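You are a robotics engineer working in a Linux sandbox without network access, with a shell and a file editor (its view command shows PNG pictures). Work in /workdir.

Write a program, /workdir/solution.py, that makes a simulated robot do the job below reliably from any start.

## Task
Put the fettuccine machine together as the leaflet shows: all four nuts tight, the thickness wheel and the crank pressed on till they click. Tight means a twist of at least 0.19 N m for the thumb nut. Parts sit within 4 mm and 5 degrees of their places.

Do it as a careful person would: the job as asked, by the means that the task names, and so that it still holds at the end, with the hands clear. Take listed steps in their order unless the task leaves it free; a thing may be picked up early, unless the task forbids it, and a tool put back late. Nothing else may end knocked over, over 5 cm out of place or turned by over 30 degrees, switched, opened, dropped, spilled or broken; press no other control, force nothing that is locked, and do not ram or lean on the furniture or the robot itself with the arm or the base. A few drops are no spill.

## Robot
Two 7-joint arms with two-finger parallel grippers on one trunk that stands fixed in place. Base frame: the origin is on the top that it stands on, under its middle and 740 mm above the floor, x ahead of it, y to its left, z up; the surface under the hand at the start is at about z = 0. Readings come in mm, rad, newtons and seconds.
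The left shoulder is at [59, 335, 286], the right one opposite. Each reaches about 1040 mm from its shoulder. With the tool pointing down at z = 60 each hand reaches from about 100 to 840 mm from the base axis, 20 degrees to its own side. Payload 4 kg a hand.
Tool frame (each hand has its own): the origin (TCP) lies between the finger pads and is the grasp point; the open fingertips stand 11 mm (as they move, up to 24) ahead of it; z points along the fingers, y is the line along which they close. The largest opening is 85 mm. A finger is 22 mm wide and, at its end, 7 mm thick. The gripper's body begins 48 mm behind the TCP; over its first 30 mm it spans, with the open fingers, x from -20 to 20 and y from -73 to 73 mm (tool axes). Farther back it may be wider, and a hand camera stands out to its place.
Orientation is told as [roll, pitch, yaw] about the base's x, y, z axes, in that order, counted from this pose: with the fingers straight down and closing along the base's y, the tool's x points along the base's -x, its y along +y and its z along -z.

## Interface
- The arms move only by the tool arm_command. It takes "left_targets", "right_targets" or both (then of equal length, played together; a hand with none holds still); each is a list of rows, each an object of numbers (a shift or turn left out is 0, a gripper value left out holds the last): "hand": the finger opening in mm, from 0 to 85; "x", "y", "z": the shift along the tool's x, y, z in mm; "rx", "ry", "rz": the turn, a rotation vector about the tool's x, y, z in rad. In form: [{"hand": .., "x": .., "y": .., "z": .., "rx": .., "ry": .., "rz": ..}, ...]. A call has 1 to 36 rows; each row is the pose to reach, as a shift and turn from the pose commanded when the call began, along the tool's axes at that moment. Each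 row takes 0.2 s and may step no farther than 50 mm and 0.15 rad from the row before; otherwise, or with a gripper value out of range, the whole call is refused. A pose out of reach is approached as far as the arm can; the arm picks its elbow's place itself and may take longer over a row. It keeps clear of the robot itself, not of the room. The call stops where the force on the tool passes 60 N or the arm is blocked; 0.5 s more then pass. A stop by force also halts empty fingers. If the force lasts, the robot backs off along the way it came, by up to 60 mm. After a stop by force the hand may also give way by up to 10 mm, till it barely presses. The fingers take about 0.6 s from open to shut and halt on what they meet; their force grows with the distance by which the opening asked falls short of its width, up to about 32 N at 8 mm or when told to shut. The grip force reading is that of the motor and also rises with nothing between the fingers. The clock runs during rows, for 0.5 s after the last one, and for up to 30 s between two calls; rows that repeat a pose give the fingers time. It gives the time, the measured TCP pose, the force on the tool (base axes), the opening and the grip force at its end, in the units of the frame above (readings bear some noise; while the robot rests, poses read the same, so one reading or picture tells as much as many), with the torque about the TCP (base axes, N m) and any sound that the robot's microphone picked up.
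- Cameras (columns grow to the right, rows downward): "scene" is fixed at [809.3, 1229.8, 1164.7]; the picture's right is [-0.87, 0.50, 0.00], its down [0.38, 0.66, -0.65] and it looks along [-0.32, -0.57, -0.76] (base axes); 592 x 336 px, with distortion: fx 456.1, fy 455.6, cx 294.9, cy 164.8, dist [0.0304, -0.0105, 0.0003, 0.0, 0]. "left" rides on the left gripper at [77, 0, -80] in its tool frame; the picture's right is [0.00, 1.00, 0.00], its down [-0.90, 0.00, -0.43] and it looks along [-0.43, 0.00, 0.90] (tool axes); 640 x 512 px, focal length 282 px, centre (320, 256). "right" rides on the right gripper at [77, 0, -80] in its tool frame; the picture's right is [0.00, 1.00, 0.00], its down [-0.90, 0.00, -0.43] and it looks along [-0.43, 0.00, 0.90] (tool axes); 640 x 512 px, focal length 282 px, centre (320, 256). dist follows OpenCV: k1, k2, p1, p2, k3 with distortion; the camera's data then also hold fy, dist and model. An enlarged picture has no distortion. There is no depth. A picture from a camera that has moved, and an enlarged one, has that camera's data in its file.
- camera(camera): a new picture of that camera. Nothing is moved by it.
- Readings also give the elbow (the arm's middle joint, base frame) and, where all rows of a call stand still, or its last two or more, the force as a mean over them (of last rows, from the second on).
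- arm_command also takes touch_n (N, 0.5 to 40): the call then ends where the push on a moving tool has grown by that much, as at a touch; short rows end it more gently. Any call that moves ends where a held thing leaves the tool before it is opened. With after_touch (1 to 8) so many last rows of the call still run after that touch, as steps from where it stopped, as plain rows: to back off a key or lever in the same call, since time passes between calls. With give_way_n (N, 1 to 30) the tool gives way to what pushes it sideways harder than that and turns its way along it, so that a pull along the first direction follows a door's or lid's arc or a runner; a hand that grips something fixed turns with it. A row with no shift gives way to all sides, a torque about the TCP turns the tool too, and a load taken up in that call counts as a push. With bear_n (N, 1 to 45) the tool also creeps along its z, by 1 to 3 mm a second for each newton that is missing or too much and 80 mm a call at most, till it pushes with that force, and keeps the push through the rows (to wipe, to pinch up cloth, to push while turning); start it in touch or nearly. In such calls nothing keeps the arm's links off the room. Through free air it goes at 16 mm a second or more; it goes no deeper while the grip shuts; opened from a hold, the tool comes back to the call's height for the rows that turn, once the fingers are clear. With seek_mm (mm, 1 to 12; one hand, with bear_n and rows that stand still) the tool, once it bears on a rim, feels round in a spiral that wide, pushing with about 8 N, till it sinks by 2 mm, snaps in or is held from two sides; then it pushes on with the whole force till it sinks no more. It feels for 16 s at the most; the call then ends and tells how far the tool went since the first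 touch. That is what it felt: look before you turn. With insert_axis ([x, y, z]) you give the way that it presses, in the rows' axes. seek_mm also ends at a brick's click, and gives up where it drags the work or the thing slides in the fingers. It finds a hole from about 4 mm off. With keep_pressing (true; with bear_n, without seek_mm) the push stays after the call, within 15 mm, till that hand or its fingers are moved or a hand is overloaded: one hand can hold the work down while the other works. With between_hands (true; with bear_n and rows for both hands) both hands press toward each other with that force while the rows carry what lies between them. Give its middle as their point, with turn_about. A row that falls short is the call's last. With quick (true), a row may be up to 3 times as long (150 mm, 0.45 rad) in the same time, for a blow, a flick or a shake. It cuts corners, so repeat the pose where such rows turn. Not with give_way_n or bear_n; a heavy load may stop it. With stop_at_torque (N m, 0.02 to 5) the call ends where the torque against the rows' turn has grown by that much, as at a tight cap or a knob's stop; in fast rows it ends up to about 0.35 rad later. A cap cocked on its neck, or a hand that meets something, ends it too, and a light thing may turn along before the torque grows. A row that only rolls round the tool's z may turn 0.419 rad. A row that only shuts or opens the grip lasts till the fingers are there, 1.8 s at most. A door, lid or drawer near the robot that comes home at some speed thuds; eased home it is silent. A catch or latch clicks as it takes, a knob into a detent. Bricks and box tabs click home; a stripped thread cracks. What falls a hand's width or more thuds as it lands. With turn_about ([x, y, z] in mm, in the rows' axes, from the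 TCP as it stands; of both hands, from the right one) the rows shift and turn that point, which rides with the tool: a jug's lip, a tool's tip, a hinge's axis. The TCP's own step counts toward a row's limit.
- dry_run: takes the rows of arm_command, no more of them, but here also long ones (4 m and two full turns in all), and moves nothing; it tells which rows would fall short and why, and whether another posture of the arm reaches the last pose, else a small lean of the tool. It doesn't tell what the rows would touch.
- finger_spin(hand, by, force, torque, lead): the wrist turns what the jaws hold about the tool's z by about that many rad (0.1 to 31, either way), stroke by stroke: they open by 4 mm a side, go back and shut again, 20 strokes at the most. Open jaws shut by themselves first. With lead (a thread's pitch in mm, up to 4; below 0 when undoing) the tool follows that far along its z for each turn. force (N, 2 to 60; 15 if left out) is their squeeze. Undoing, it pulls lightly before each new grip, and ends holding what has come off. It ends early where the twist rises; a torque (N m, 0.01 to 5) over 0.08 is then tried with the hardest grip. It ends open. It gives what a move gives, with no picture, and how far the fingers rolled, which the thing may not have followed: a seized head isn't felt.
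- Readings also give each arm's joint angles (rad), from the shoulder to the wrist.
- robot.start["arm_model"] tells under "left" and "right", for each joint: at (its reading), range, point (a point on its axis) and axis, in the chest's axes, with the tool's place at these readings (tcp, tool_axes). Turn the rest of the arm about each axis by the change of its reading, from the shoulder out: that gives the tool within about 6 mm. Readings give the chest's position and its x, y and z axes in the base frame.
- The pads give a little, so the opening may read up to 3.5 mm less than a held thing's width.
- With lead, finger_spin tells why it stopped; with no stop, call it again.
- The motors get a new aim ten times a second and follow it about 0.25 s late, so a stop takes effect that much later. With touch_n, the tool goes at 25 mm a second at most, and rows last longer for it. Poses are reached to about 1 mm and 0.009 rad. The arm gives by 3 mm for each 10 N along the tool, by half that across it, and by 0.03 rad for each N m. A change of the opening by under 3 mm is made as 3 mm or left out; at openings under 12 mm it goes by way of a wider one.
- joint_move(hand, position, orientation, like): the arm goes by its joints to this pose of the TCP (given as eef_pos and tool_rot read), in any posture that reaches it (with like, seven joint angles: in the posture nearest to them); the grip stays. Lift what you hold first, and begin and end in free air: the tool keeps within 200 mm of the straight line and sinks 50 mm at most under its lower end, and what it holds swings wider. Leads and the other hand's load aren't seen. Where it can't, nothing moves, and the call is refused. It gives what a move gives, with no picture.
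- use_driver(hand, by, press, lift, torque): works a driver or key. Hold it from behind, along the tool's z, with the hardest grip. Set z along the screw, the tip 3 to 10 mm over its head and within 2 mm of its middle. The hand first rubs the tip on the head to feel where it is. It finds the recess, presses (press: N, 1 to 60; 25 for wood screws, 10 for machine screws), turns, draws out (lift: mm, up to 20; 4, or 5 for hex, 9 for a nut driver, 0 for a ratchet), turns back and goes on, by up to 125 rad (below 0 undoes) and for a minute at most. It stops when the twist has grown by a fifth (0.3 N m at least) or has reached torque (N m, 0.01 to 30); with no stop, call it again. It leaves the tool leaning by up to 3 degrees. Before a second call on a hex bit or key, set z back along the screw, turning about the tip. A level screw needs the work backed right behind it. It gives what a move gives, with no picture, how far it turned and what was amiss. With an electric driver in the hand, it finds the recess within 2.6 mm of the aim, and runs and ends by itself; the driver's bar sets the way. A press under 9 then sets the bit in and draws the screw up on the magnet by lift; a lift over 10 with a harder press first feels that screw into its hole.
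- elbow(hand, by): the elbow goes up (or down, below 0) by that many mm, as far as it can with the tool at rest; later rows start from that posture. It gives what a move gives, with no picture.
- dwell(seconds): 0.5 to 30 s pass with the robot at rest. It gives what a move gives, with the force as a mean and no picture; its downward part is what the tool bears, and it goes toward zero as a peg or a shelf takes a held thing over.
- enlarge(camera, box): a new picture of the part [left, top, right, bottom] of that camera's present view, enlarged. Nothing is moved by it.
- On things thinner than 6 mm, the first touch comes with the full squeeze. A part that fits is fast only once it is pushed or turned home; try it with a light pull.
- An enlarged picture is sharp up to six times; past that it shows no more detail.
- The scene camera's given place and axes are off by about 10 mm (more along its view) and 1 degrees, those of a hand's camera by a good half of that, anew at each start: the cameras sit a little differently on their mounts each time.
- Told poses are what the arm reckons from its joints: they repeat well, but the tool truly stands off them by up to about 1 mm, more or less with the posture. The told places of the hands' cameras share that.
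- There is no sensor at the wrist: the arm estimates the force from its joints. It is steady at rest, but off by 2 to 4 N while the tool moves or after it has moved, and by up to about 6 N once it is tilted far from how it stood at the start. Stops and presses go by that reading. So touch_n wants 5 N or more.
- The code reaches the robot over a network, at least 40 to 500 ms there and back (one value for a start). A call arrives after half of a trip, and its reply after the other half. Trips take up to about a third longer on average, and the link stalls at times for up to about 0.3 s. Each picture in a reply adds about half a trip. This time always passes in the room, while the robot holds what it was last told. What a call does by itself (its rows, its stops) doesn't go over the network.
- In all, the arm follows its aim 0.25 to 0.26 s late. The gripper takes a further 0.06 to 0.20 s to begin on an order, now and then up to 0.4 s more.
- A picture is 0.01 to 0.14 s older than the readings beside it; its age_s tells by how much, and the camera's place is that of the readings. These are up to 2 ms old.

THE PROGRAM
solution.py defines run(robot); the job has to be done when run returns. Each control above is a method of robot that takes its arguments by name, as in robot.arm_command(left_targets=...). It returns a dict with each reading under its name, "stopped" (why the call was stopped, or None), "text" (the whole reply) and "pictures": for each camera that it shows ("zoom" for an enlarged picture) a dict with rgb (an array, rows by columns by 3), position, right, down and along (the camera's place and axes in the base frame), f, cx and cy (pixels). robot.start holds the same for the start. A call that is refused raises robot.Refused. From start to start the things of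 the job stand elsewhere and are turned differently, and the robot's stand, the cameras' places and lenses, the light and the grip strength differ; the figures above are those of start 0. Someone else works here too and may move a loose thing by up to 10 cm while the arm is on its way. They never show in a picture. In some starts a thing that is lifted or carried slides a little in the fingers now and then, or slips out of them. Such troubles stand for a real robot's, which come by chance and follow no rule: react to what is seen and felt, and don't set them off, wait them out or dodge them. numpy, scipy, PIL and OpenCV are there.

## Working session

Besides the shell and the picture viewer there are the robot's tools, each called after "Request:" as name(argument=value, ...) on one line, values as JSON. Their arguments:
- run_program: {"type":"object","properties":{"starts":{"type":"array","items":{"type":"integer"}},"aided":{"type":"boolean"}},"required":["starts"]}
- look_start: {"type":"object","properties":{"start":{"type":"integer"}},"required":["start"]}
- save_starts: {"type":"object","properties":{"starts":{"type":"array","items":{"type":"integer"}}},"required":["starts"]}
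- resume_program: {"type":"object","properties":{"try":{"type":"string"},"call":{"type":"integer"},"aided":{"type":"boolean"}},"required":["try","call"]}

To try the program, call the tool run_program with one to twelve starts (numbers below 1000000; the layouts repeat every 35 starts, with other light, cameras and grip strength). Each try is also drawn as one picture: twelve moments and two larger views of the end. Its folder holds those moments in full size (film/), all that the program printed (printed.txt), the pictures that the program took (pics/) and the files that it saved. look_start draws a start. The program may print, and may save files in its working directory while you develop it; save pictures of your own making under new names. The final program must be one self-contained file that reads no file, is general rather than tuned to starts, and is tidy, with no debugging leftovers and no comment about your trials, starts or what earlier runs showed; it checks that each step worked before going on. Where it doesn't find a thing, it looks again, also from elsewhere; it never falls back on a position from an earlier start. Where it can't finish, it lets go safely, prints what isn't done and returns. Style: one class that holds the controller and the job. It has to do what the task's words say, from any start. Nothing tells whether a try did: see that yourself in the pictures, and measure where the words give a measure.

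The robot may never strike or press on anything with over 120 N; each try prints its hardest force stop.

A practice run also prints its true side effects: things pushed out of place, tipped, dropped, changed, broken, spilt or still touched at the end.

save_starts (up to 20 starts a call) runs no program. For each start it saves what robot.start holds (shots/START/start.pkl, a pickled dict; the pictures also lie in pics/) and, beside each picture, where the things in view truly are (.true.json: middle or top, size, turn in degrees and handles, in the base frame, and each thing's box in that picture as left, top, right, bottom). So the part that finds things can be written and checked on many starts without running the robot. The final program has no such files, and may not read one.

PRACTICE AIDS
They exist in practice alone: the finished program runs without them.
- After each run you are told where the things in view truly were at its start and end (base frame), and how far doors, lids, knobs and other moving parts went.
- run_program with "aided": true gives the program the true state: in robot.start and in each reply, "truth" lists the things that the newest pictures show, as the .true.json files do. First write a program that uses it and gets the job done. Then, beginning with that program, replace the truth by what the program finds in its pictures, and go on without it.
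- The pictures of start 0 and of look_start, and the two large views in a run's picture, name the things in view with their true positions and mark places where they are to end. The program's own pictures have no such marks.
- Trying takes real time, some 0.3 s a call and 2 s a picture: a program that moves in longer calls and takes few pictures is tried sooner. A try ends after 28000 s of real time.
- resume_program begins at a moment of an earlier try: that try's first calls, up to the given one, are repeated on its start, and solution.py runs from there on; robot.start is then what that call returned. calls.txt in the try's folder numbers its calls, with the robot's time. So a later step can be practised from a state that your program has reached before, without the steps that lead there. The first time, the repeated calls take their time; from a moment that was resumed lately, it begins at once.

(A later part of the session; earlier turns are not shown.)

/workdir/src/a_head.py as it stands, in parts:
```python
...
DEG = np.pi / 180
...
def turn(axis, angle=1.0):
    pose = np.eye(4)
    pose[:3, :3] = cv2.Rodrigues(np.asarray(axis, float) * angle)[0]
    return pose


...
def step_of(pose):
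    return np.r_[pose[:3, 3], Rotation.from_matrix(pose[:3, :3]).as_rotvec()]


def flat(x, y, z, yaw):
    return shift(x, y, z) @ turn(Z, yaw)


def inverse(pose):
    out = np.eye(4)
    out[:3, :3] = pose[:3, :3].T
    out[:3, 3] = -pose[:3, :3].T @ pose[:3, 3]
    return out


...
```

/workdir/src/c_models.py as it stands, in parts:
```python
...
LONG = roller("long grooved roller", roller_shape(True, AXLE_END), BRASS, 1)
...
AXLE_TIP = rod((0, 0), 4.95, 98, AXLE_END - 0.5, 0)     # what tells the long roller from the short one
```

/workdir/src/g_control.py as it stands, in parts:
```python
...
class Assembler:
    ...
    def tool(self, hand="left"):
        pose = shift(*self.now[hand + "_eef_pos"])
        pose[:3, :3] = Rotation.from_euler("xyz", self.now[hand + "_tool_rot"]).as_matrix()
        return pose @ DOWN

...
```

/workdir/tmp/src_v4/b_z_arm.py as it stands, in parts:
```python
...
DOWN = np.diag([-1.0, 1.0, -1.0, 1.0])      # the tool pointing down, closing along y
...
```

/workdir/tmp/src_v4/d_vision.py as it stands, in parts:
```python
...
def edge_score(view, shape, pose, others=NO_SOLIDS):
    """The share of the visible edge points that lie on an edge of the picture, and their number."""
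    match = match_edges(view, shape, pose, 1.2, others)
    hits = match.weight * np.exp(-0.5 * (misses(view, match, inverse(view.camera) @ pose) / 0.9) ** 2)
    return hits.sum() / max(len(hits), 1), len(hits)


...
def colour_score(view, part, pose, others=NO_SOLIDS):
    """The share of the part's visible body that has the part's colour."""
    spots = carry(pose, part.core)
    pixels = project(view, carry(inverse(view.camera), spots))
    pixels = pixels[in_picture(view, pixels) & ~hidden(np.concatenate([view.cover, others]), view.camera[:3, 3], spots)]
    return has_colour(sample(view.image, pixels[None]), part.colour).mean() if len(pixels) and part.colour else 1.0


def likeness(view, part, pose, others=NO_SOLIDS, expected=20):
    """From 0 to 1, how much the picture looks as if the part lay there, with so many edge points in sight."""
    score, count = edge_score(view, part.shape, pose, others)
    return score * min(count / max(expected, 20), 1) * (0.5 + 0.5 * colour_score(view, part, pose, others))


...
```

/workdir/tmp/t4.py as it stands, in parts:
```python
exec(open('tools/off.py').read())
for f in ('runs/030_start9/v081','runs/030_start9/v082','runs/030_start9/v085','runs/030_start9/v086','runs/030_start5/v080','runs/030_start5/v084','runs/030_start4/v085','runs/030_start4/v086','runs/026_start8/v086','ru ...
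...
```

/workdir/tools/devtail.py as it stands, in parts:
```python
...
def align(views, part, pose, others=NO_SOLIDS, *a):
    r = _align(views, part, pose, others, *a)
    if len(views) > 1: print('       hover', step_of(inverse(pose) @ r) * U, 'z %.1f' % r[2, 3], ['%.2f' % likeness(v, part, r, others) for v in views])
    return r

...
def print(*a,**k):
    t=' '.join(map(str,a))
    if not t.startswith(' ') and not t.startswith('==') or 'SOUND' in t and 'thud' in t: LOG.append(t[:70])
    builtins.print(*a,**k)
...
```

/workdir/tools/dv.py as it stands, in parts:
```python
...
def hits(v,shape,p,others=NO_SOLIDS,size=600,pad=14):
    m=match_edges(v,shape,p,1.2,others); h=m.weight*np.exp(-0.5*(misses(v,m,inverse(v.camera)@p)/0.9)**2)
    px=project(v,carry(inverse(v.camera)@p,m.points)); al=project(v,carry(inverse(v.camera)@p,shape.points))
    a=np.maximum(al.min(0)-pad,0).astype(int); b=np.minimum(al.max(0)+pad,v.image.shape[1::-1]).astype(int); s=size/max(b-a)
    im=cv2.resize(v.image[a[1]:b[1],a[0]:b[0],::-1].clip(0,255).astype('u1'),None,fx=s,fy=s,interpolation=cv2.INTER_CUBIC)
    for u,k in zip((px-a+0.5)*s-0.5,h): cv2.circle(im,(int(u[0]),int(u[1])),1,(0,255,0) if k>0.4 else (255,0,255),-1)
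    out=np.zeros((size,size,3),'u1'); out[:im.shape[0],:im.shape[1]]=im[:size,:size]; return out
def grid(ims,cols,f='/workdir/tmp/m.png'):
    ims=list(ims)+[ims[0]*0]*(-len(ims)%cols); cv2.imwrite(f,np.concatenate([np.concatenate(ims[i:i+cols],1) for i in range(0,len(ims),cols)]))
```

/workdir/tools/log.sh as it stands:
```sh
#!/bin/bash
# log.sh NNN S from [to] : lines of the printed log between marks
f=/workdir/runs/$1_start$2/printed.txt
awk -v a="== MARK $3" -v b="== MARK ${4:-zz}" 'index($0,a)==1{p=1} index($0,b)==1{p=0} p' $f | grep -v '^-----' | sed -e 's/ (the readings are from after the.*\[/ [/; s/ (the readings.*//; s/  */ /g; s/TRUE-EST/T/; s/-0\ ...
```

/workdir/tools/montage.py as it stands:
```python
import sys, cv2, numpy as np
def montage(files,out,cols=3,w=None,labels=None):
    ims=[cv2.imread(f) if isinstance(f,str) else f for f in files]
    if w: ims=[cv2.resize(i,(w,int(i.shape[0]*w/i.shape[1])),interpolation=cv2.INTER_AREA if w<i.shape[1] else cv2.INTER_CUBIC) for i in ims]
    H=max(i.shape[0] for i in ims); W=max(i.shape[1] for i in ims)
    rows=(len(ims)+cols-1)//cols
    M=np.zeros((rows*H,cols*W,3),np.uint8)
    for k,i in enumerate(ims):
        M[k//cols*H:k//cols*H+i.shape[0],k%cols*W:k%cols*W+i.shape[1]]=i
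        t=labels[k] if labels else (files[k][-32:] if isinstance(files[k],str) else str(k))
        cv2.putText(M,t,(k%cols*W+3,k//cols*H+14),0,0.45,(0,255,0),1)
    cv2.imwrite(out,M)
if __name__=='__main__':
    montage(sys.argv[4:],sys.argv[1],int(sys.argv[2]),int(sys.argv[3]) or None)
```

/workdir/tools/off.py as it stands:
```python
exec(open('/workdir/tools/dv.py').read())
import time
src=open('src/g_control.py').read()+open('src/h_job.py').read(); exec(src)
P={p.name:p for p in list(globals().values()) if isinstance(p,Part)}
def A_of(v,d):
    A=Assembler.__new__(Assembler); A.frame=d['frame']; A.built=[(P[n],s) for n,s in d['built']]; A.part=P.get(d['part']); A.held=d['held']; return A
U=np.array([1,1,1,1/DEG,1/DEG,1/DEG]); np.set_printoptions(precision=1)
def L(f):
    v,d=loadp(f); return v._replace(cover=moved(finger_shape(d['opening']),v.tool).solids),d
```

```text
comb: it does not go in | ALL DONE

start 9: the program ran to its end; ended at 1115 s after 532 calls; force stops 0; side effects: none; picture: runs/031_start9/film.png
truly, at the start (base frame, mm): pasta machine frame middle [379.0, 338.0, 75.0], turned 32.0 degrees; long grooved roller middle [365.0, 6.0, 24.0], turned 169.0 degrees; short grooved roller middle [457.0, -17.0, 24.0], turned 168.0 degrees; smooth roller middle [410.0, -11.0, 24.0], turned 168.0 degrees; smooth roller middle [317.0, 1.0, 24.0], turned 168.0 degrees; scraper comb middle [277.0, 6.0, 32.0], turned 83.0 degrees; feed chute middle [217.0, 13.0, 51.0], turned 83.0 degrees; flour dish middle [272.0, 696.0, 13.0], turned -88.0 degrees; bearing bar middle [307.0, 545.0, 11.0], turned 90.0 degrees; bearing bar middle [307.0, 600.0, 11.0], turned 90.0 degrees; thumb nut middle [430.0, 545.0, 13.0], turned 90.0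 degrees; thumb nut middle [430.0, 600.0, 13.0], turned 90.0 degrees; thumb nut middle [482.0, 545.0, 13.0], turned 90.0 degrees; thumb nut middle [482.0, 600.0, 13.0], turned 90.0 degrees; thickness wheel middle [334.0, 834.0, 10.0], turned -72.0 degrees; hand crank middle [448.0, 690.0, 14.0], turned 180.0 degrees
truly, at the end (base frame, mm): pasta machine frame middle [344.0, 310.0, 75.0], turned 88.0 degrees; long grooved roller middle [386.0, 340.0, 102.0], turned -2.0 degrees; short grooved roller middle [360.0, 330.0, 102.0], turned 178.0 degrees; smooth roller middle [304.0, 331.0, 102.0], turned 179.0 degrees; smooth roller middle [330.0, 332.0, 102.0], turned 179.0 degrees; scraper comb middle [407.0, 328.0, 110.0], turned 88.0 degrees; feed chute middle [253.0, 333.0, 141.0], turned 88.0 degrees; flour dish middle [345.0, 330.0, 21.0], turned -91.0 degrees; bearing bar middle [343.0, 244.0, 132.0], turned -92.0 degrees; bearing bar middle [348.0, 401.0, 135.0], turned -91.0 degrees; thumb nut middle [430.0, 545.0, 13.0], turned 90.0 degrees; thumb nut middle [422.0, 241.0, 153.0], turned 179.0 degrees; thumb nut middle [380.0, 368.0, 122.0], turned 131.0 degrees; thumb nut middle [482.0, 600.0, 13.0], turned 90.0 degrees; thickness wheel middle [341.0, 209.0, 135.0], turned 15.0 degrees; hand crank middle [390.0, 470.0, 67.0], turned -179.0 degrees
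0.1  0.3] TRUE-EST [ 0.4 -3.2 -1.1] tilt 90
ALL DONE
                                                                                                                                                                                                                                                                                                                                                                                                                                                                                                                                                                                                                                                                                                                                                                                                                                                                                                                                                                                                                                                                                                                                                                                                                                                                                                                                                                                                                                                                                                                                                                                                                                                                                                                                                                                                                                                                                                                                                                                                                                                                                                                                                                                                                                                                                                                                                                                                                                           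                                                     
thickness wheel: it does not go in | ALL DONE

start 26: the program ran to its end; ended at 789 s after 357 calls; force stops 0; side effects: none; picture: runs/031_start26/film.png
truly, at the start (base frame, mm): pasta machine frame middle [289.0, 232.0, 75.0], turned 14.0 degrees; long grooved roller middle [286.0, -59.0, 24.0], turned 176.0 degrees; short grooved roller middle [380.0, -70.0, 24.0], turned 175.0 degrees; smooth roller middle [333.0, -70.0, 24.0], turned 175.0 degrees; smooth roller middle [239.0, -70.0, 24.0], turned 175.0 degrees; scraper comb middle [199.0, -70.0, 32.0], turned 90.0 degrees; feed chute middle [138.0, -70.0, 51.0], turned 90.0 degrees; flour dish middle [190.0, 622.0, 13.0], turned 90.0 degrees; bearing bar middle [207.0, 445.0, 11.0], turned 90.0 degrees; bearing bar middle [207.0, 500.0, 11.0], turned 90.0 degrees; thumb nut middle [330.0, 445.0, 13.0], turned 90.0 degrees; thumb nut middle [330.0, 500.0, 13.0], turned 90.0 degrees; thumb nut middle [382.0, 445.0, 13.0], turned 90.0 degrees; thumb nut middle [382.0, 500.0, 13.0], turned 90.0 degrees; thickness wheel middle [333.0, 672.0, 14.0], turned -125.0 degrees; hand crank middle [348.0, 590.0, 14.0], turned 180.0 degrees
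truly, at the end (base frame, mm): pasta machine frame middle [350.0, 218.0, 75.0], turned 85.0 degrees; long grooved roller middle [394.0, 247.0, 102.0], turned 176.0 degrees; short grooved roller middle [366.0, 237.0, 102.0], turned 175.0 degrees; smooth roller middle [311.0, 244.0, 102.0], turned 176.0 degrees; smooth roller middle [337.0, 241.0, 102.0], turned 175.0 degrees; scraper comb middle [413.0, 234.0, 110.0], turned 85.0 degrees; feed chute middle [141.0, -74.0, 51.0], turned 88.0 degrees; flour dish middle [351.0, 240.0, 21.0], turned 85.0 degrees; bearing bar middle [345.0, 153.0, 132.0], turned 85.0 degrees; bearing bar middle [217.0, 508.0, 15.0], turned -103.0 degrees; thumb nut middle [330.0, 445.0, 13.0], turned 90.0 degrees; thumb nut middle [330.0, 500.0, 13.0], turned 90.0 degrees; thumb nut middle [382.0, 445.0, 13.0], turned 90.0 degrees; thumb nut middle [382.0, 500.0, 13.0], turned 90.0 degrees; thickness wheel middle [333.0, 672.0, 14.0], turned -125.0 degrees; hand crank middle [348.0, 590.0, 14.0], turned -180.0 degrees
ILED not found in 7 looks
                                                                                                                                                                                                                                                                                                                                                                                                                                                                                                                                                                                                                                                                                                                                                                                                                                                                                                                                                                                                                                                                                                                                                                                                                                                                                                                                                            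                                                                                                                                                                                                                                                                                                                                                                                                                                                                                                                                                                                                                                                                                                                                                                                                                                                                                                                                                                                                                                                                                                                                    
bearing bar: it slipped out of the fingers | FAILED not found in 7 looks

start 30: the program ran to its end; ended at 1104 s after 575 calls; force stops 0; side effects: none; picture: runs/031_start30/film.png
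truly, at the start (base frame, mm): pasta machine frame middle [289.0, 300.0, 75.0], turned 111.0 degrees; long grooved roller middle [264.0, -19.0, 24.0], turned 178.0 degrees; short grooved roller middle [358.0, -26.0, 24.0], turned 177.0 degrees; smooth roller middle [311.0, -28.0, 24.0], turned 177.0 degrees; smooth roller middle [217.0, -32.0, 24.0], turned 177.0 degrees; scraper comb middle [177.0, -34.0, 32.0], turned 92.0 degrees; feed chute middle [117.0, -37.0, 51.0], turned 92.0 degrees; flour dish middle [190.0, 672.0, 13.0], turned 90.0 degrees; bearing bar middle [207.0, 495.0, 11.0], turned 90.0 degrees; bearing bar middle [207.0, 550.0, 11.0], turned 90.0 degrees; thumb nut middle [330.0, 495.0, 13.0], turned 90.0 degrees; thumb nut middle [330.0, 550.0, 13.0], turned 90.0 degrees; thumb nut middle [382.0, 495.0, 13.0], turned 90.0 degrees; thumb nut middle [382.0, 550.0, 13.0], turned 90.0 degrees; thickness wheel middle [203.0, 788.0, 10.0], turned -62.0 degrees; hand crank middle [348.0, 640.0, 14.0], turned 180.0 degrees
truly, at the end (base frame, mm): pasta machine frame middle [329.0, 293.0, 75.0], turned 95.0 degrees; long grooved roller middle [367.0, 327.0, 102.0], turned 4.0 degrees; short grooved roller middle [343.0, 315.0, 102.0], turned -174.0 degrees; smooth roller middle [286.0, 310.0, 102.0], turned -174.0 degrees; smooth roller middle [312.0, 312.0, 102.0], turned -174.0 degrees; scraper comb middle [389.0, 320.0, 110.0], turned 95.0 degrees; feed chute middle [236.0, 306.0, 141.0], turned 95.0 degrees; flour dish middle [326.0, 313.0, 21.0], turned 95.0 degrees; bearing bar middle [333.0, 228.0, 132.0], turned 95.0 degrees; bearing bar middle [320.0, 394.0, 145.0], turned 91.0 degrees; thumb nut middle [330.0, 495.0, 13.0], turned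 90.0 degrees; thumb nut middle [414.0, 233.0, 153.0], turned -176.0 degrees; thumb nut middle [240.0, 394.0, 153.0], turned 177.0 degrees; thumb nut middle [382.0, 550.0, 13.0], turned 90.0 degrees; thickness wheel middle [337.0, 192.0, 135.0], turned 33.0 degrees; hand crank middle [357.0, 457.0, 67.0], turned -174.0 degrees
                                                                                                                                                                                                                                                                                                                                                                                                                                                                                                                                                                                                                                                                                                                                                                                                                                                                                                                                                                                                                                                                                                                                                                                                                                                                                                                                                                                                                                                                                                                                                                                                                                                                                                                                                                                                                                                                                                                                                                                                                                                                                                                                                       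                                                                                                                                                                                                                                                                                                             
long grooved roller: the fingers did not close on it as meant | thumb nut: the fingers did not close on it as meant | ALL DONE

start 22: the program ran to its end; ended at 24 s after 8 calls; force stops 0; side effects: none; picture: runs/031_start22/film.png
truly, at the start (base frame, mm): pasta machine frame middle [257.0, 283.0, 75.0], turned -9.0 degrees; long grooved roller middle [288.0, -37.0, 24.0], turned 169.0 degrees; short grooved roller middle [380.0, -59.0, 24.0], turned 168.0 degrees; smooth roller middle [334.0, -54.0, 24.0], turned 168.0 degrees; smooth roller middle [240.0, -42.0, 24.0], turned 168.0 degrees; scraper comb middle [201.0, -38.0, 32.0], turned 83.0 degrees; feed chute middle [140.0, -31.0, 51.0], turned 83.0 degrees; flour dish middle [190.0, 672.0, 13.0], turned 90.0 degrees; bearing bar middle [207.0, 495.0, 11.0], turned 90.0 degrees; bearing bar middle [207.0, 550.0, 11.0], turned 90.0 degrees; thumb nut middle [330.0, 495.0, 13.0], turned 90.0 degrees; thumb nut middle [330.0, 550.0, 13.0], turned 90.0 degrees; thumb nut middle [382.0, 495.0, 13.0], turned 90.0 degrees; thumb nut middle [382.0, 550.0, 13.0], turned 90.0 degrees; thickness wheel middle [325.0, 733.0, 14.0], turned 58.0 degrees; hand crank middle [348.0, 640.0, 14.0], turned 180.0 degrees
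truly, at the end (base frame, mm): pasta machine frame middle [257.0, 283.0, 75.0], turned -9.0 degrees; long grooved roller middle [288.0, -37.0, 24.0], turned 169.0 degrees; short grooved roller middle [380.0, -59.0, 24.0], turned 168.0 degrees; smooth roller middle [334.0, -54.0, 24.0], turned 168.0 degrees; smooth roller middle [240.0, -42.0, 24.0], turned 168.0 degrees; scraper comb middle [201.0, -38.0, 32.0], turned 83.0 degrees; feed chute middle [140.0, -31.0, 51.0], turned 83.0 degrees; flour dish middle [190.0, 672.0, 13.0], turned 90.0 degrees; bearing bar middle [207.0, 495.0, 11.0], turned 90.0 degrees; bearing bar middle [207.0, 550.0, 11.0], turned 90.0 degrees; thumb nut middle [330.0, 495.0, 13.0], turned 90.0 degrees; thumb nut middle [330.0, 550.0, 13.0], turned 90.0 degrees; thumb nut middle [382.0, 495.0, 13.0], turned 90.0 degrees; thumb nut middle [382.0, 550.0, 13.0], turned 90.0 degrees; thickness wheel middle [325.0, 733.0, 14.0], turned 58.0 degrees; hand crank middle [348.0, 640.0, 14.0], turned 180.0 degrees
nd no way there; nothing moved
                                                                                                                                                                                                                                                                                                                                                                                                                                                                                                                                                                                                                                                                                                                                                                                                                                                                                                                                                                                                                                                                                                                                                                                                                                                                                                                                                                  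                                                                                                                                                                                                                                                                                                                                                                                                                                                                                                                                                                                                                                                                                                                                                                                                                                                                                                                                                                                                                                                                                                                              
FAILED joint_move was refused: it found no way there; nothing moved

start 21: the program ran to its end; ended at 1040 s after 517 calls; force stops 0; side effects: none; picture: runs/031_start21/film.png
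truly, at the start (base frame, mm): pasta machine frame middle [318.0, 288.0, 75.0], turned 17.0 degrees; long grooved roller middle [322.0, -33.0, 24.0], turned 173.0 degrees; short grooved roller middle [415.0, -54.0, 24.0], turned 172.0 degrees; smooth roller middle [368.0, -49.0, 24.0], turned 172.0 degrees; smooth roller middle [274.0, -39.0, 24.0], turned 172.0 degrees; scraper comb middle [235.0, -35.0, 32.0], turned 84.0 degrees; feed chute middle [182.0, 40.0, 51.0], turned 84.0 degrees; flour dish middle [240.0, 672.0, 13.0], turned 90.0 degrees; bearing bar middle [257.0, 495.0, 11.0], turned 90.0 degrees; bearing bar middle [257.0, 550.0, 11.0], turned 90.0 degrees; thumb nut middle [380.0, 495.0, 13.0], turned 90.0 degrees; thumb nut middle [380.0, 550.0, 13.0], turned 90.0 degrees; thumb nut middle [432.0, 495.0, 13.0], turned 90.0 degrees; thumb nut middle [432.0, 550.0, 13.0], turned 90.0 degrees; thickness wheel middle [385.0, 721.0, 14.0], turned -106.0 degrees; hand crank middle [398.0, 640.0, 14.0], turned 180.0 degrees
truly, at the end (base frame, mm): pasta machine frame middle [345.0, 327.0, 75.0], turned 88.0 degrees; long grooved roller middle [387.0, 357.0, 102.0], turned -2.0 degrees; short grooved roller middle [360.0, 348.0, 102.0], turned 179.0 degrees; smooth roller middle [304.0, 348.0, 102.0], turned 179.0 degrees; smooth roller middle [330.0, 350.0, 102.0], turned 179.0 degrees; scraper comb middle [408.0, 347.0, 110.0], turned 88.0 degrees; feed chute middle [254.0, 351.0, 141.0], turned 88.0 degrees; flour dish middle [345.0, 348.0, 21.0], turned 88.0 degrees; bearing bar middle [348.0, 424.0, 132.0], turned 80.0 degrees; bearing bar middle [341.0, 261.0, 132.0], turned 88.0 degrees; thumb nut middle [373.0, 513.0, 13.0], turned 91.0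 degrees; thumb nut middle [422.0, 258.0, 153.0], turned -165.0 degrees; thumb nut middle [268.0, 438.0, 153.0], turned 179.0 degrees; thumb nut middle [424.0, 569.0, 13.0], turned 91.0 degrees; thickness wheel middle [341.0, 226.0, 135.0], turned -18.0 degrees; hand crank middle [391.0, 488.0, 67.0], turned -2.0 degrees
ect crank 0.58 [-0.9  0.4  0.8 -1.   0.1  0.1] TRUE-EST [-0.1 -1.2 -1.7] tilt 90
ALL DONE
                                                                                                                                                                                                                                                                                                                                                                                                                                                                                                                                                                                                                                                                                                                                                                                                                                                                                                                                                                                                                                                                                                                                                                                                                                                                                                                                                                                                                                                                                                                                                                                                                                                                                                                                                                                                                                                                                                                                                                                                                                                                   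                                                                                                                                                                                                                                                                                                                                                                                                                             
ALL DONE

start 34: the program ran to its end; ended at 1171 s after 529 calls; force stops 0; side effects: none; picture: runs/031_start34/film.png
truly, at the start (base frame, mm): pasta machine frame middle [319.0, 296.0, 75.0], turned -146.0 degrees; long grooved roller middle [340.0, -25.0, 24.0], turned 176.0 degrees; short grooved roller middle [434.0, -39.0, 24.0], turned 175.0 degrees; smooth roller middle [387.0, -38.0, 24.0], turned 175.0 degrees; smooth roller middle [293.0, -35.0, 24.0], turned 175.0 degrees; scraper comb middle [253.0, -34.0, 32.0], turned 88.0 degrees; feed chute middle [193.0, 11.0, 50.0], turned 88.0 degrees; flour dish middle [240.0, 672.0, 13.0], turned 90.0 degrees; bearing bar middle [257.0, 495.0, 11.0], turned 90.0 degrees; bearing bar middle [257.0, 550.0, 11.0], turned 90.0 degrees; thumb nut middle [380.0, 495.0, 13.0], turned 90.0 degrees; thumb nut middle [380.0, 550.0, 13.0], turned 90.0 degrees; thumb nut middle [432.0, 495.0, 13.0], turned 90.0 degrees; thumb nut middle [432.0, 550.0, 13.0], turned 90.0 degrees; thickness wheel middle [364.0, 717.0, 14.0], turned 107.0 degrees; hand crank middle [398.0, 640.0, 14.0], turned 180.0 degrees
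truly, at the end (base frame, mm): pasta machine frame middle [333.0, 314.0, 75.0], turned 93.0 degrees; long grooved roller middle [373.0, 348.0, 102.0], turned 3.0 degrees; short grooved roller middle [347.0, 337.0, 102.0], turned -176.0 degrees; smooth roller middle [291.0, 333.0, 102.0], turned -176.0 degrees; smooth roller middle [318.0, 335.0, 102.0], turned -177.0 degrees; scraper comb middle [394.0, 338.0, 110.0], turned 93.0 degrees; feed chute middle [241.0, 331.0, 141.0], turned 93.0 degrees; flour dish middle [334.0, 335.0, 21.0], turned 93.0 degrees; bearing bar middle [328.0, 407.0, 132.0], turned 82.0 degrees; bearing bar middle [336.0, 249.0, 132.0], turned 92.0 degrees; thumb nut middle [381.0, 496.0, 13.0], turned 90.0 degrees; thumb nut middle [416.0, 252.0, 153.0], turned -176.0 degrees; thumb nut middle [248.0, 418.0, 153.0], turned 174.0 degrees; thumb nut middle [432.0, 551.0, 13.0], turned 90.0 degrees; thickness wheel middle [338.0, 213.0, 135.0], turned -160.0 degrees; hand crank middle [366.0, 478.0, 67.0], turned -176.0 degrees
ect crank 0.63 [-0.9 -0.1  1.1  0.4 -0.3 -0.1] TRUE-EST [ 0.1 -1.8 -1.3] tilt 90
ALL DONE
                                                                                                                                                                                                                                                                                                                                                                                                                                                                                                                                                                                                                                                                                                                                                                                                                                                                                                                                                                                                                                                                                                                                                                                                                                                                                     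                                                                                                                                                                                                                                                                                                                                                                                                                                                                                                                                                                                                                                                                                                                                                                                                                                                                                                                                                                                                                                                                                                                                                                                                           
ALL DONE

start 24: the program ran to its end; ended at 1298 s after 541 calls; force stops 0; side effects: none; picture: runs/031_start24/film.png
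truly, at the start (base frame, mm): pasta machine frame middle [332.0, 331.0, 75.0], turned 169.0 degrees; long grooved roller middle [273.0, 38.0, 24.0], turned 169.0 degrees; short grooved roller middle [365.0, 15.0, 24.0], turned 168.0 degrees; smooth roller middle [319.0, 21.0, 24.0], turned 168.0 degrees; smooth roller middle [225.0, 32.0, 24.0], turned 168.0 degrees; scraper comb middle [186.0, 37.0, 32.0], turned 83.0 degrees; feed chute middle [125.0, 44.0, 51.0], turned 83.0 degrees; flour dish middle [190.0, 722.0, 13.0], turned 90.0 degrees; bearing bar middle [207.0, 545.0, 11.0], turned 90.0 degrees; bearing bar middle [207.0, 600.0, 11.0], turned 90.0 degrees; thumb nut middle [330.0, 545.0, 13.0], turned 90.0 degrees; thumb nut middle [330.0, 600.0, 13.0], turned 90.0 degrees; thumb nut middle [382.0, 545.0, 13.0], turned 90.0 degrees; thumb nut middle [382.0, 600.0, 13.0], turned 90.0 degrees; thickness wheel middle [391.0, 837.0, 10.0], turned 88.0 degrees; hand crank middle [348.0, 690.0, 14.0], turned 180.0 degrees
truly, at the end (base frame, mm): pasta machine frame middle [326.0, 353.0, 75.0], turned 97.0 degrees; long grooved roller middle [363.0, 389.0, 102.0], turned 7.0 degrees; short grooved roller middle [339.0, 375.0, 102.0], turned -173.0 degrees; smooth roller middle [283.0, 368.0, 102.0], turned -172.0 degrees; smooth roller middle [308.0, 372.0, 102.0], turned -172.0 degrees; scraper comb middle [385.0, 380.0, 110.0], turned 97.0 degrees; feed chute middle [233.0, 362.0, 141.0], turned 97.0 degrees; flour dish middle [323.0, 375.0, 21.0], turned -83.0 degrees; bearing bar middle [333.0, 287.0, 132.0], turned 97.0 degrees; bearing bar middle [314.0, 447.0, 132.0], turned 88.0 degrees; thumb nut middle [233.0, 450.0, 153.0], turned -173.0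 degrees; thumb nut middle [413.0, 297.0, 153.0], turned -173.0 degrees; thumb nut middle [382.0, 545.0, 13.0], turned 90.0 degrees; thumb nut middle [382.0, 600.0, 13.0], turned 90.0 degrees; thickness wheel middle [338.0, 252.0, 135.0], turned -176.0 degrees; hand crank middle [347.0, 519.0, 67.0], turned -170.0 degrees
                                                                                                                                                                                                                                                                                                                                                                                                                                                                                                                                                                                                                                                                                                                                                                                                                                                                                                                                                                                                                                                                                                                                                                                                                                                                                                                                                                                                                                                                                                                                                                                                                                                                                                                                                                                                                                                                                                                                                                                                                                                                                                                                                            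                                                                                                                                                                                                                                                                                                                                   
short grooved roller: the fingers did not close on it as meant | comb: it does not go in | ALL DONE
```

```bash
cd /workdir
tools/log.sh 031 13 12; ls runs/031_start13/*.png | tail -8; echo; tools/log.sh 031 7 04 | head -12; echo; tools/log.sh 031 26 07 | head -20; echo; tools/log.sh 031 11 11 | head -20; echo; tools/log.sh 031 6 06 08; cat runs/031_start22/printed.txt | head -5 | cut -c1-200; cat runs/031_start22/calls.txt
```

```text
== MARK 12 crank call 476 t 969.9
 v082 spot crank 0.69 [483.9 647.5 15. ] [69.3 69.2 69.2] T [-2.5 0.5 -1. ] tilt 90
 hover [ 0.1 -0.8 -0.4 0 -0.1 0 ] z 14.2 ['0.70', '0.76']
 v085 hand 0.60 [ 0 0 0 -0.1 0.2 -0.1] T [-1.5 0.3 -0.3] tilt 90 NOM [-1.6 -0.1 0.4]
 v085 frame True [-0.8 1.6 -0.1 0 ]
 v086 hand 0.57 [-0.1 0.4 -0.1 -0.3 -0.1 0 ] T [-2.2 0.6 -1.2] tilt 90 NOM [-2.2 -0.4 1. ]
 [507] feel left 3.7 set_crank [-1.3, -9.2, 0.3]
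 [518] SOUND ['heard: snap']
 press True 11 [-1.7, 20.1, 1.0] [-1.3, -9.4, 0.6] opening 6.0 moved [-0.4 -6.7 1.3]
 v087 inspect crank 0.54 [-1.4 0 1.6 0.3 -0.1 0.1] T [-1. -2.1 -1. ] tilt 90
ALL DONE
 
ALL DONE
runs/031_start13/v080_aim.png
runs/031_start13/v081_inspect.png
runs/031_start13/v082_find.png
runs/031_start13/v083_pick.png
runs/031_start13/v084_grips_true.png
runs/031_start13/v085_aim.png
runs/031_start13/v086_aim.png
runs/031_start13/v087_inspect.png

== MARK 04 long grooved roller call 191 t 446.0
 v035 spot long grooved roller 0.15 [331.3 -70.5 24.1] [0 0 82.5] T [ 4.2 39.1 -0.1] tilt 90
 v036 spot long grooved roller 0.23 [333.8 -51.3 24.1] [0 0 81.8] T [ 1.5 20 -0.1] tilt 90
 v037 spot long grooved roller 0.11 [336.5 -32.3 22.9] [0 0 82.5] T [-1. 0.9 1.1] tilt 90
 v038 spot long grooved roller 0.39 [333.8 -43.6 23.5] [ 0 0 82.5] T [ 1.6 12.2 0.5] tilt 90
 v039 spot long grooved roller 0.28 [336.1 -31.5 24.2] [ 0 0 82.7] T [-0.5 0.1 -0.2] tilt 90
 v040 spot long grooved roller 0.00 [220 100 0.] [0 0 0.] T [ 105.5 -120 24. ] tilt 90
 v041 spot long grooved roller 0.00 [420 300 0.] [0 0 0.] T [ -94.5 -320 24. ] tilt 90
FAILED not found in 7 looks
 
FAILED not found in 7 looks

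== MARK 07 bearing bar call 297 t 679.7
 v055 spot bearing bar 0.88 [206.7 500.2 3.9] [ 0 0 90.2] T [ 0.3 -0.2 0.2] tilt 0
 hover [-0.4 -1.1 1.9 0 0 0 ] z 5.8 ['0.81', '0.78']
 [315] STOP arm_command stopped in row 4 (left hand): the held thing left the tool; the commanded pose is now the measured one [238.2 499.9 136.2]
bearing bar: it slipped out of the fingers
 v058 spot bearing bar 0.39 [250.5 508.9 4.2] [0 0 85.] T [-33.5 -0.9 3.9] tilt 90
 v059 spot bearing bar 0.36 [213.3 504.9 4. ] [ 0 0 84.5] T [3.7 3.1 4.1] tilt 90
 v060 spot bearing bar 0.35 [212.9 504.8 3.7] [0 0 84.6] T [4.1 3.2 4.4] tilt 90
 v061 spot bearing bar 0.27 [454.9 430.3 3.9] [0 0 0.3] T [-237.9 77.7 4.2] tilt 90
 v062 spot bearing bar 0.22 [246.1 227.9 15. ] [ 0 0 175.6] T [ 98.9 -74.9 110.1] tilt 0
 v063 spot bearing bar 0.16 [335.7 802.7 3.6] [0 0 0.3] T [-118.7 -294.7 4.5] tilt 90
 v064 spot bearing bar 0.28 [455.2 213.4 15. ] [0 0 0.3] T [-110.2 -60.4 110.1] tilt 0
FAILED not found in 7 looks
 
bearing bar: it slipped out of the fingers | FAILED not found in 7 looks

== MARK 11 feed chute call 454 t 904.1
 v079 spot feed chute 0.51 [169. -41.2 7.3] [-1.4 -1.4 91.6] T [-0.3 4. -0.1] tilt 3
 hover [ 0.4 0.1 -0.5 0 0 0 ] z 6.8 ['0.49', '0.49']
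 v082 hand 0.22 [-1. 1.8 -0.7 0.2 1.1 1.1] T [-14.4 -2. 0.3] tilt 36 NOM [-11.9 0.9 10.9]
 v082 frame True [ 0.1 -1.5 0.1 0.5]
 v083 hand 0.22 [-1.2 1.4 -0.4 -0.3 1.2 1.1] T [-14.1 -1.4 1. ] tilt 36 NOM [-12.1 0.6 10.2]
 v084 inspect feed chute 0.05 [0 -0.7 -0.3 0.6 -0.3 0.2] T [ -8.2 0 -108.7] tilt 100
feed chute: it does not sit in its place
 v085 spot feed chute 0.28 [290.9 400.6 138. ] [ -5.2 82.8 -152.5] T [ -72.5 -52.6 -107.4] tilt 100
 v086 spot feed chute 0.34 [178.6 296.9 15. ] [-20.6 18.3 -85.6] T [ 2.7 -3.7 -11.9] tilt 100
 v087 spot feed chute 0.34 [174.9 297.4 0.3] [-27.9 33.6 -83.9] T [ 0.5 -0.9 14.6] tilt 100
 v088 spot feed chute 0.21 [46. 17.8 5.9] [-53.1 -56.3 80.5] T [230.3 281.3 36.5] tilt 100
 v089 spot feed chute 0.25 [323.2 399.9 137.8] [ -1.4 22.5 -171.3] T [-103.1 -66.2 -141.9] tilt 100
 v090 spot feed chute 0.05 [297.3 429.2 16.9] [-69.9 5.4 -7.6] T [ -80.1 -184. 25.6] tilt 100
 v091 spot feed chute 0.35 [200.6 293. 1.7] [-19.7 20.9 -86.5] T [-19.8 2.4 2.1] tilt 100
FAILED not found in 7 looks
 
short grooved roller: the fingers did not close on it as meant | thumb nut: it is no longer where it was | feed chute: it does not sit in its place | 

== MARK 06 bearing bar call 288 t 601.1
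 v051 spot bearing bar 0.85 [206. 445.2 3.9] [ 0 0 90.3] T [ 1. -0.2 0.2] tilt 0
 hover [ 0.1 -0.1 0.9 0 0 -0.1] z 4.8 ['0.83', '0.79']
 v054 hand 0.79 [ 0.2 0.2 0.1 0.6 -0.1 -0.1] T [ 0.5 0 -0.6] tilt 0 NOM [ 0.6 -0.2 0.4]
 v055 hand 0.74 [ 0.1 0.1 0.1 0.5 -0.1 -0.1] T [ 1.1 -0.3 -0.9] tilt 0 NOM [1.3 0.1 0.3]
 v056 inspect bearing bar 0.82 [-0.2 -0.7 -0.9 0.3 -0.1 0.2] T [ 1.3 -1.4 -1.3] tilt 0
== MARK 07 bearing bar call 321 t 659.4
 v057 spot bearing bar 0.89 [205.6 500.4 4.6] [ 0 0 90.2] T [ 1.4 -0.4 -0.5] tilt 0
 hover [-0.2 -0.8 1. 0 0 0 ] z 5.6 ['0.82', '0.85']
 v060 hand 0.72 [ 0.1 0.3 -0.3 0.5 -0.1 -0.2] T [0 -0.6 -0.6] tilt 0 NOM [0 0.5 1. ]
 v061 hand 0.69 [ 0.1 0.3 -0.1 0.3 -0.1 -0.2] T [ 0.4 -0.5 -0.7] tilt 0 NOM [0.3 0.4 0.7]
 [348] feel left 25.2 lower [-0.9, 1.8, 3.1]
bearing bar: it does not go in
 v062 found frame [345.8 267.2] 87.3
 v063 hand 0.73 [-0.1 0.3 -0.5 0.4 0 0.1] T [ 0.1 -0.3 -0.3] tilt 0 NOM [0 0.4 0.8]
 v064 hand 0.70 [0 0.3 -0.4 0.2 0 0 ] T [ 0.1 -0.4 -0.5] tilt 0 NOM [0.1 0.4 0.9]
 [362] feel left 26.1 lower [0.1, 1.9, 0.6]
bearing bar: it does not go in
 v065 found frame [345.7 267.3] 87.3
 v066 hand 0.69 [-0.2 0.2 -0.4 0.3 0 0.2] T [ 0.3 0.2 -0.8] tilt 0 NOM [ 0.4 0 1.2]
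 v067 hand 0.65 [-0.3 0.1 -0.4 0.2 0.1 0.2] T [-0.2 0.4 -0.5] tilt 0 NOM [-0.1 -0.1 0.9]
 [376] feel left 26.1 lower [-0.8, 0.8, 3.5]
bearing bar: it does not go in
 v068 found frame [345.7 267.5] 87.3
 v069 spot bearing bar 0.81 [205.4 502. 4.2] [ 0 0 90.1] T [ 1.6 -1. -0.1] tilt 0
 hover [-0.4 -0.7 1.2 0 0 -0.2] z 5.4 ['0.70', '0.85']
 v072 hand 0.82 [-0.2 -0.2 -0.8 0.3 0.2 0.3] T [ 1. -0.2 -0.7] tilt 0 NOM [1.5 0.3 1.2]
 v073 hand 0.81 [-0.3 0 -0.9 0.2 0.1 0.3] T [ 1.3 -0.6 -0.4] tilt 0 NOM [1.6 0.9 1. ]
 [414] feel left 25.4 lower [0.6, 2.3, 0.5]
bearing bar: it does not go in
 v074 found frame [346.1 267.7] 87.2
 v075 hand 0.81 [-0.2 -0.1 -1. 0.3 0.1 0.2] T [ 0.9 -0.5 -0.2] tilt 0 NOM [1.3 0.7 1. ]
 v075 frame True [-1.2 0.4 -0.1 0.2]
 v076 hand 0.81 [-0.1 -0.1 -0.9 0.2 0.1 0.3] T [ 1.6 0.1 -0.6] tilt 0 NOM [ 2. -0.1 1.1]
 v077 inspect bearing bar 0.75 [-0.2 -0.3 0.1 0.4 -0.1 0 ] T [ 1.2 -0.7 0.2] tilt 0
  v001 found frame [269.9 279.6] -9.7
FAILED joint_move was refused: it found no way there; nothing moved
                                                                                                                                                                                                        
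FAILED joint_move was refused: it found no way there; nothing moved
1 3.0 s joint_move
2 11.6 s joint_move
3 12.7 s dwell
4 12.8 s enlarge
5 22.3 s joint_move
6 23.4 s dwell
7 23.5 s enlarge
```

```bash
cd /workdir; python3 tools/montage.py tmp/m.png 3 520 runs/031_start13/v085_aim.png runs/031_start13/v086_aim.png runs/031_start13/v087_inspect.png runs/031_start7/v037_find.png runs/031_start11/v081_grips_true.png runs/031_start11/v082_aim.png; tools/log.sh 031 11 03 04 | head -6; tools/log.sh 031 24 03 04 | head -6;  tools/log.sh 031 30 04 05 | head -6; tools/log.sh 031 30 08 10 | grep -B3 -A2 meant; tools/log.sh 031 24 05 06;  tools/log.sh 031 32 05 06
```

```text
== MARK 03 short grooved roller call 149 t 330.1
 v028 spot short grooved roller 0.36 [288.1 -8.7 24.4] [0 0 91.5] T [ 94.9 -23.3 -0.4] tilt 90
 hover [ 0 -0.1 -0.3 0 0 0 ] z 24.1 ['0.45', '0.54']
 v030 grip is off
short grooved roller: the fingers did not close on it as meant
 v031 spot short grooved roller 0.60 [382.6 -32.1 24.4] [ 0 0 91.5] T [ 0.4 0.1 -0.4] tilt 90
== MARK 03 short grooved roller call 149 t 403.6
 v028 spot short grooved roller 0.39 [274.2 52.7 24.2] [ 0 0 83.2] T [ 90.8 -36.7 -0.2] tilt 90
 hover [ 0 0.1 -0.5 0 0 -0.1] z 23.7 ['0.39', '0.45']
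 v030 grip is off
short grooved roller: the fingers did not close on it as meant
 v031 spot short grooved roller 0.53 [363.9 16. 24. ] [ 0 0 83.2] T [ 1.1 0 0 ] tilt 90
== MARK 04 long grooved roller call 180 t 392.3
 v034 spot long grooved roller 0.38 [265. -10.7 24.6] [ 0 0 -88.4] T [-1.3 3.2 -0.6] tilt 90
 hover [ 0.1 -1.2 0.1 0 0 0.7] z 24.6 ['0.42', '0.49']
 v036 grip is off
long grooved roller: the fingers did not close on it as meant
 v037 spot long grooved roller 0.48 [263.3 -30.7 25. ] [0 0 92.3] T [ 0.1 0.2 -1. ] tilt 90
== MARK 09 thumb nut call 360 t 728.5
 v066 spot thumb nut 0.77 [381.3 494.2 3.1] [ 0 0 -0.] T [0.7 0.8 1.2] tilt 0
 hover [ 0 0.6 2. 0 0 0 ] z 5.2 ['0.74', '0.63']
thumb nut: the fingers did not close on it as meant
 v068 found frame [326.9 313.4] 94.5
 v069 spot thumb nut 0.45 [383.2 255.8 117.6] [0 0 0.] T [ 30.8 -22.8 26.7] tilt 0
== MARK 05 comb call 230 t 605.4
 v043 spot comb 0.39 [183.7 37.8 18. ] [ 0 0 83.2] T [ 1.3 -0.8 1.1] tilt 0
 hover [-0.1 -0.8 1.5 0 0 -0.1] z 19.5 ['0.37', '0.64']
 v046 hand 0.76 [0 -0.2 -2.9 -0.3 -0.2 -0.2] T [-0.1 -1.8 1.4] tilt 1 NOM [1.9 0.1 1.5]
 v047 hand 0.73 [ 0.2 -0.2 -2.7 -0.4 -0.4 -0.2] T [ 0.1 -1.3 1.4] tilt 1 NOM [ 1.2 0 1.3]
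 [259] feel left 10.3 lower [0.3, -1.3, 3.0]
comb: it does not go in
 v048 found frame [322.4 374.3] 96.9
 v049 hand 0.62 [-3.4 -0.4 -3.3 -0.4 8.8 -0.1] T [-0.2 -0.9 0.1] tilt 8 NOM [ 2.3 0 3.4]
 v050 hand 0.66 [-2.5 -0.5 -7.7 -0.6 4.2 -0.1] T [-0.3 -1.7 3.8] tilt 2 NOM [2.6 0.2 3.7]
 v051 inspect comb 0.65 [-0.9 0.3 0.3 0.4 -0.1 0 ] T [ 1.4 -1. 0.2] tilt 0
== MARK 05 comb call 210 t 498.7
 v040 spot comb 0.60 [287.1 14.8 18.8] [0 0 81.] T [-0.1 0.2 0.3] tilt 0
 hover [0 0 -0.1 0 0 -0.1] z 18.8 ['0.60', '0.71']
 v043 hand 0.74 [-0.2 0.2 0 -0.1 0.3 0.5] T [-0.6 -0.4 -0.4] tilt 1 NOM [0.5 0.8 0.4]
 v044 hand 0.69 [-0.2 0.3 -0.2 -0.1 0.4 0.5] T [-0.5 0.1 0.3] tilt 0 NOM [ 0 0.8 -0.1]
 [238] feel left 8.9 lower [-1.7, 0.0, 0.6]
comb: it does not go in
 v045 found frame [343.5 332.5] 82.7
 v046 hand 0.74 [-1.7 -0.5 -5.8 -0.9 4.7 0.6] T [-1.2 0 5.9] tilt 8 NOM [ 0.8 0.9 -0.1]
 v047 hand 0.59 [-2. 0.2 -3. -0.3 4.9 0.3] T [-0.6 -0.9 3.7] tilt 4 NOM [ 1.6 0.8 -0.7]
 v048 inspect comb 0.58 [-1. -0.2 0.1 -0.1 0 0.1] T [-0.8 -0.4 0.7] tilt 0
```

View /workdir/tmp/m.png

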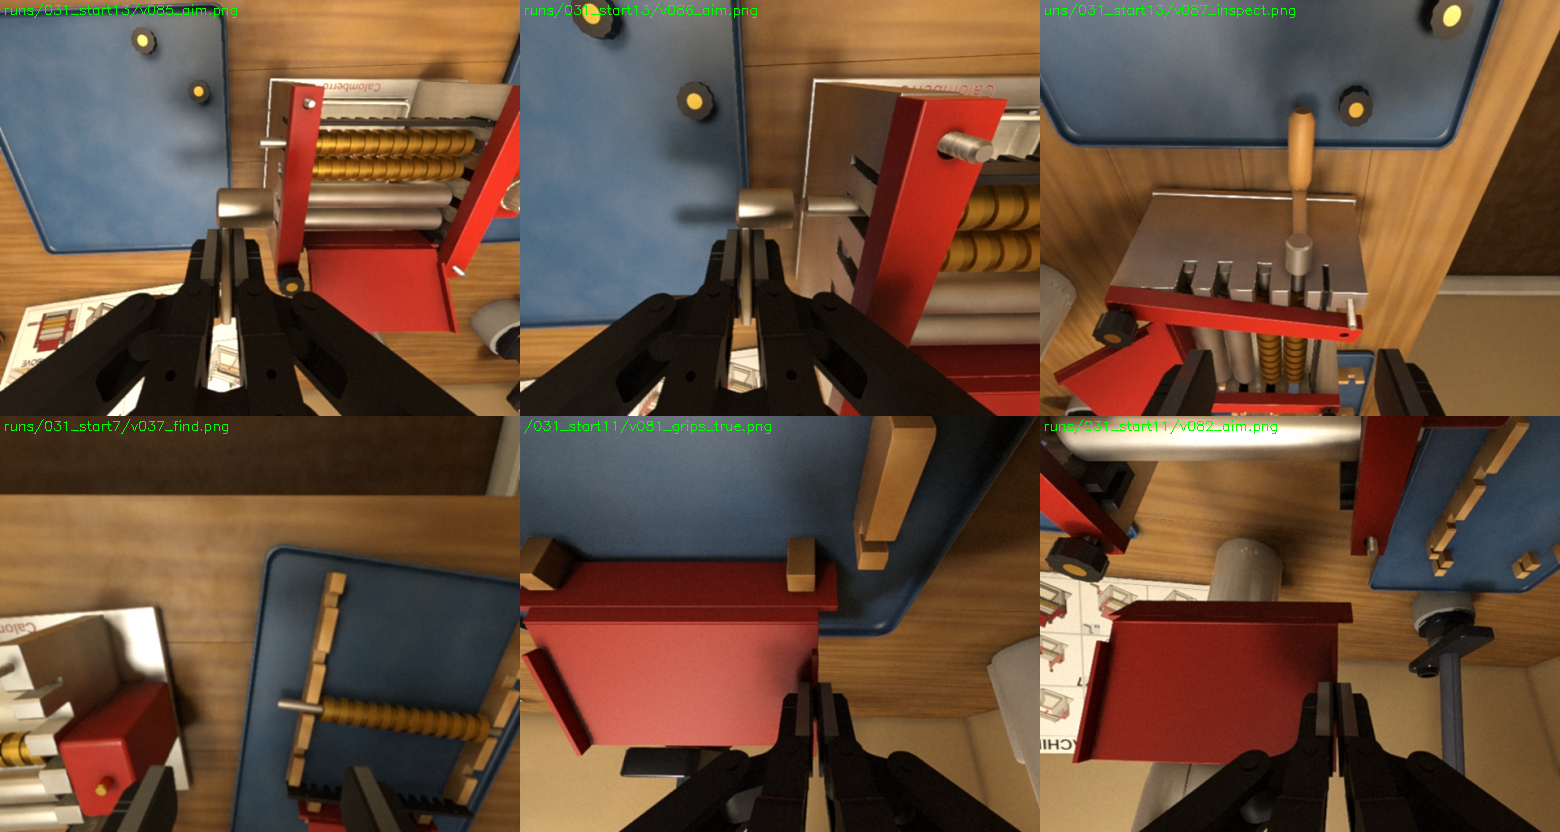

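```bash
cd /workdir; ls runs/031_start13/pics | tail -8; tail -32 runs/031_start13/calls.txt | tr '\n' ';'; ls runs/031_start13/film; python3 - <<'E'
exec(open('tools/off.py').read())
for r,f in (('13','v086'),('13','v087')):
    v,d=L('runs/031_start%s/%s'%(r,f)); print(step_of(inverse(d['frame'])@v.tool@DOWN)*U,[(t['centre'],t['yaw']) for t in d['truth'] if 'bar' in t['name']])
v,d=L('runs/031_start7/v037'); T=[t for t in d['truth'] if 'long' in t['name']][0]; print(T)
A=A_of(v,d); A.doubts=[]
ims=[]
for f in ('v037','v039','v035'):
  v,d=L('runs/031_start7/'+f)
  for part in (LONG,):
    p=align([v],part,flat(335.4,-31.5,23.8,82.6*DEG)); print(f,p[:3,3],likeness(v,part,p),edge_score(v,part.shape,p),colour_score(v,part,p),[edge_score(v,AXLE_TIP,p@turn(Z,a)) for a in (0,np.pi)]); ims.append(hits(v,part.shape,p,size=500))
grid(ims,3)
E
```

```text
540_zoom.json
540_zoom.png
545_zoom.json
545_zoom.png
548_zoom.json
548_zoom.png
578_zoom.json
578_zoom.png
499 1010.5 s dwell;500 1010.6 s enlarge;501 1013.1 s arm_command;502 1014.5 s arm_command;503 1015.9 s arm_command;504 1019.2 s joint_move;505 1021.2 s arm_command;506 1022.7 s arm_command;507 1023.5 s arm_command;508 1024.3 s arm_command;509 1025.0 s arm_command;510 1025.8 s arm_command;511 1026.5 s arm_command;512 1027.3 s arm_command;513 1028.1 s arm_command;514 1028.8 s arm_command;515 1029.6 s arm_command;516 1030.4 s arm_command;517 1031.1 s arm_command;518 1031.9 s arm_command;519 1032.9 s arm_command;520 1033.8 s arm_command;521 1035.8 s arm_command;522 1039.1 s joint_move;523 1040.5 s arm_command;524 1041.9 s arm_command;525 1043.3 s arm_command;526 1047.4 s joint_move;527 1048.2 s arm_command;528 1049.2 s dwell;529 1049.3 s enlarge;530 1055.2 s arm_command;00_0s.png
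01_38s.png
02_107s.png
03_140s.png
04_178s.png
05_249s.png
06_318s.png
07_442s.png
08_549s.png
09_689s.png
10_975s.png
11_1055s.png
[146.  -17.2 121.2  -0.1   0.1  89.6] [([346.0, 454.0, 132.0], 88.0), ([340.0, 281.0, 132.0], 88.0)]
[ 175.1  -39.1  241.3  -37.    -0.  -173.8] [([346.0, 441.0, 132.0], 78.0), ([340.0, 281.0, 132.0], 88.0)]
{'name': 'long grooved roller', 'centre': [337.0, -20.0, 24.0], 'size': [25.0, 25.0, 211.0], 'yaw': 171.0, 'tilt': 90, 'foot_top_z': [12.0, 36.0]}
v037 [336.5 -32.3  22.9] 0.3994570311562456 (np.float64(0.41373202004914217), 940) 0.9309941 [(np.float64(0.29501977917089195), 40), (np.float64(0.22479731484982485), 32)]
v039 [336.1 -31.5  24.2] 0.48331555470870324 (np.float64(0.49760280273025775), 784) 0.9425757 [(np.float64(0.3769521328917393), 47), (np.float64(0.1313400545314507), 47)]
v035 [336.4 -31.9  24. ] 0.4236542665770368 (np.float64(0.43710352690456356), 796) 0.9384619 [(np.float64(0.3164398089573476), 47), (np.float64(0.09702010384998884), 48)]
```

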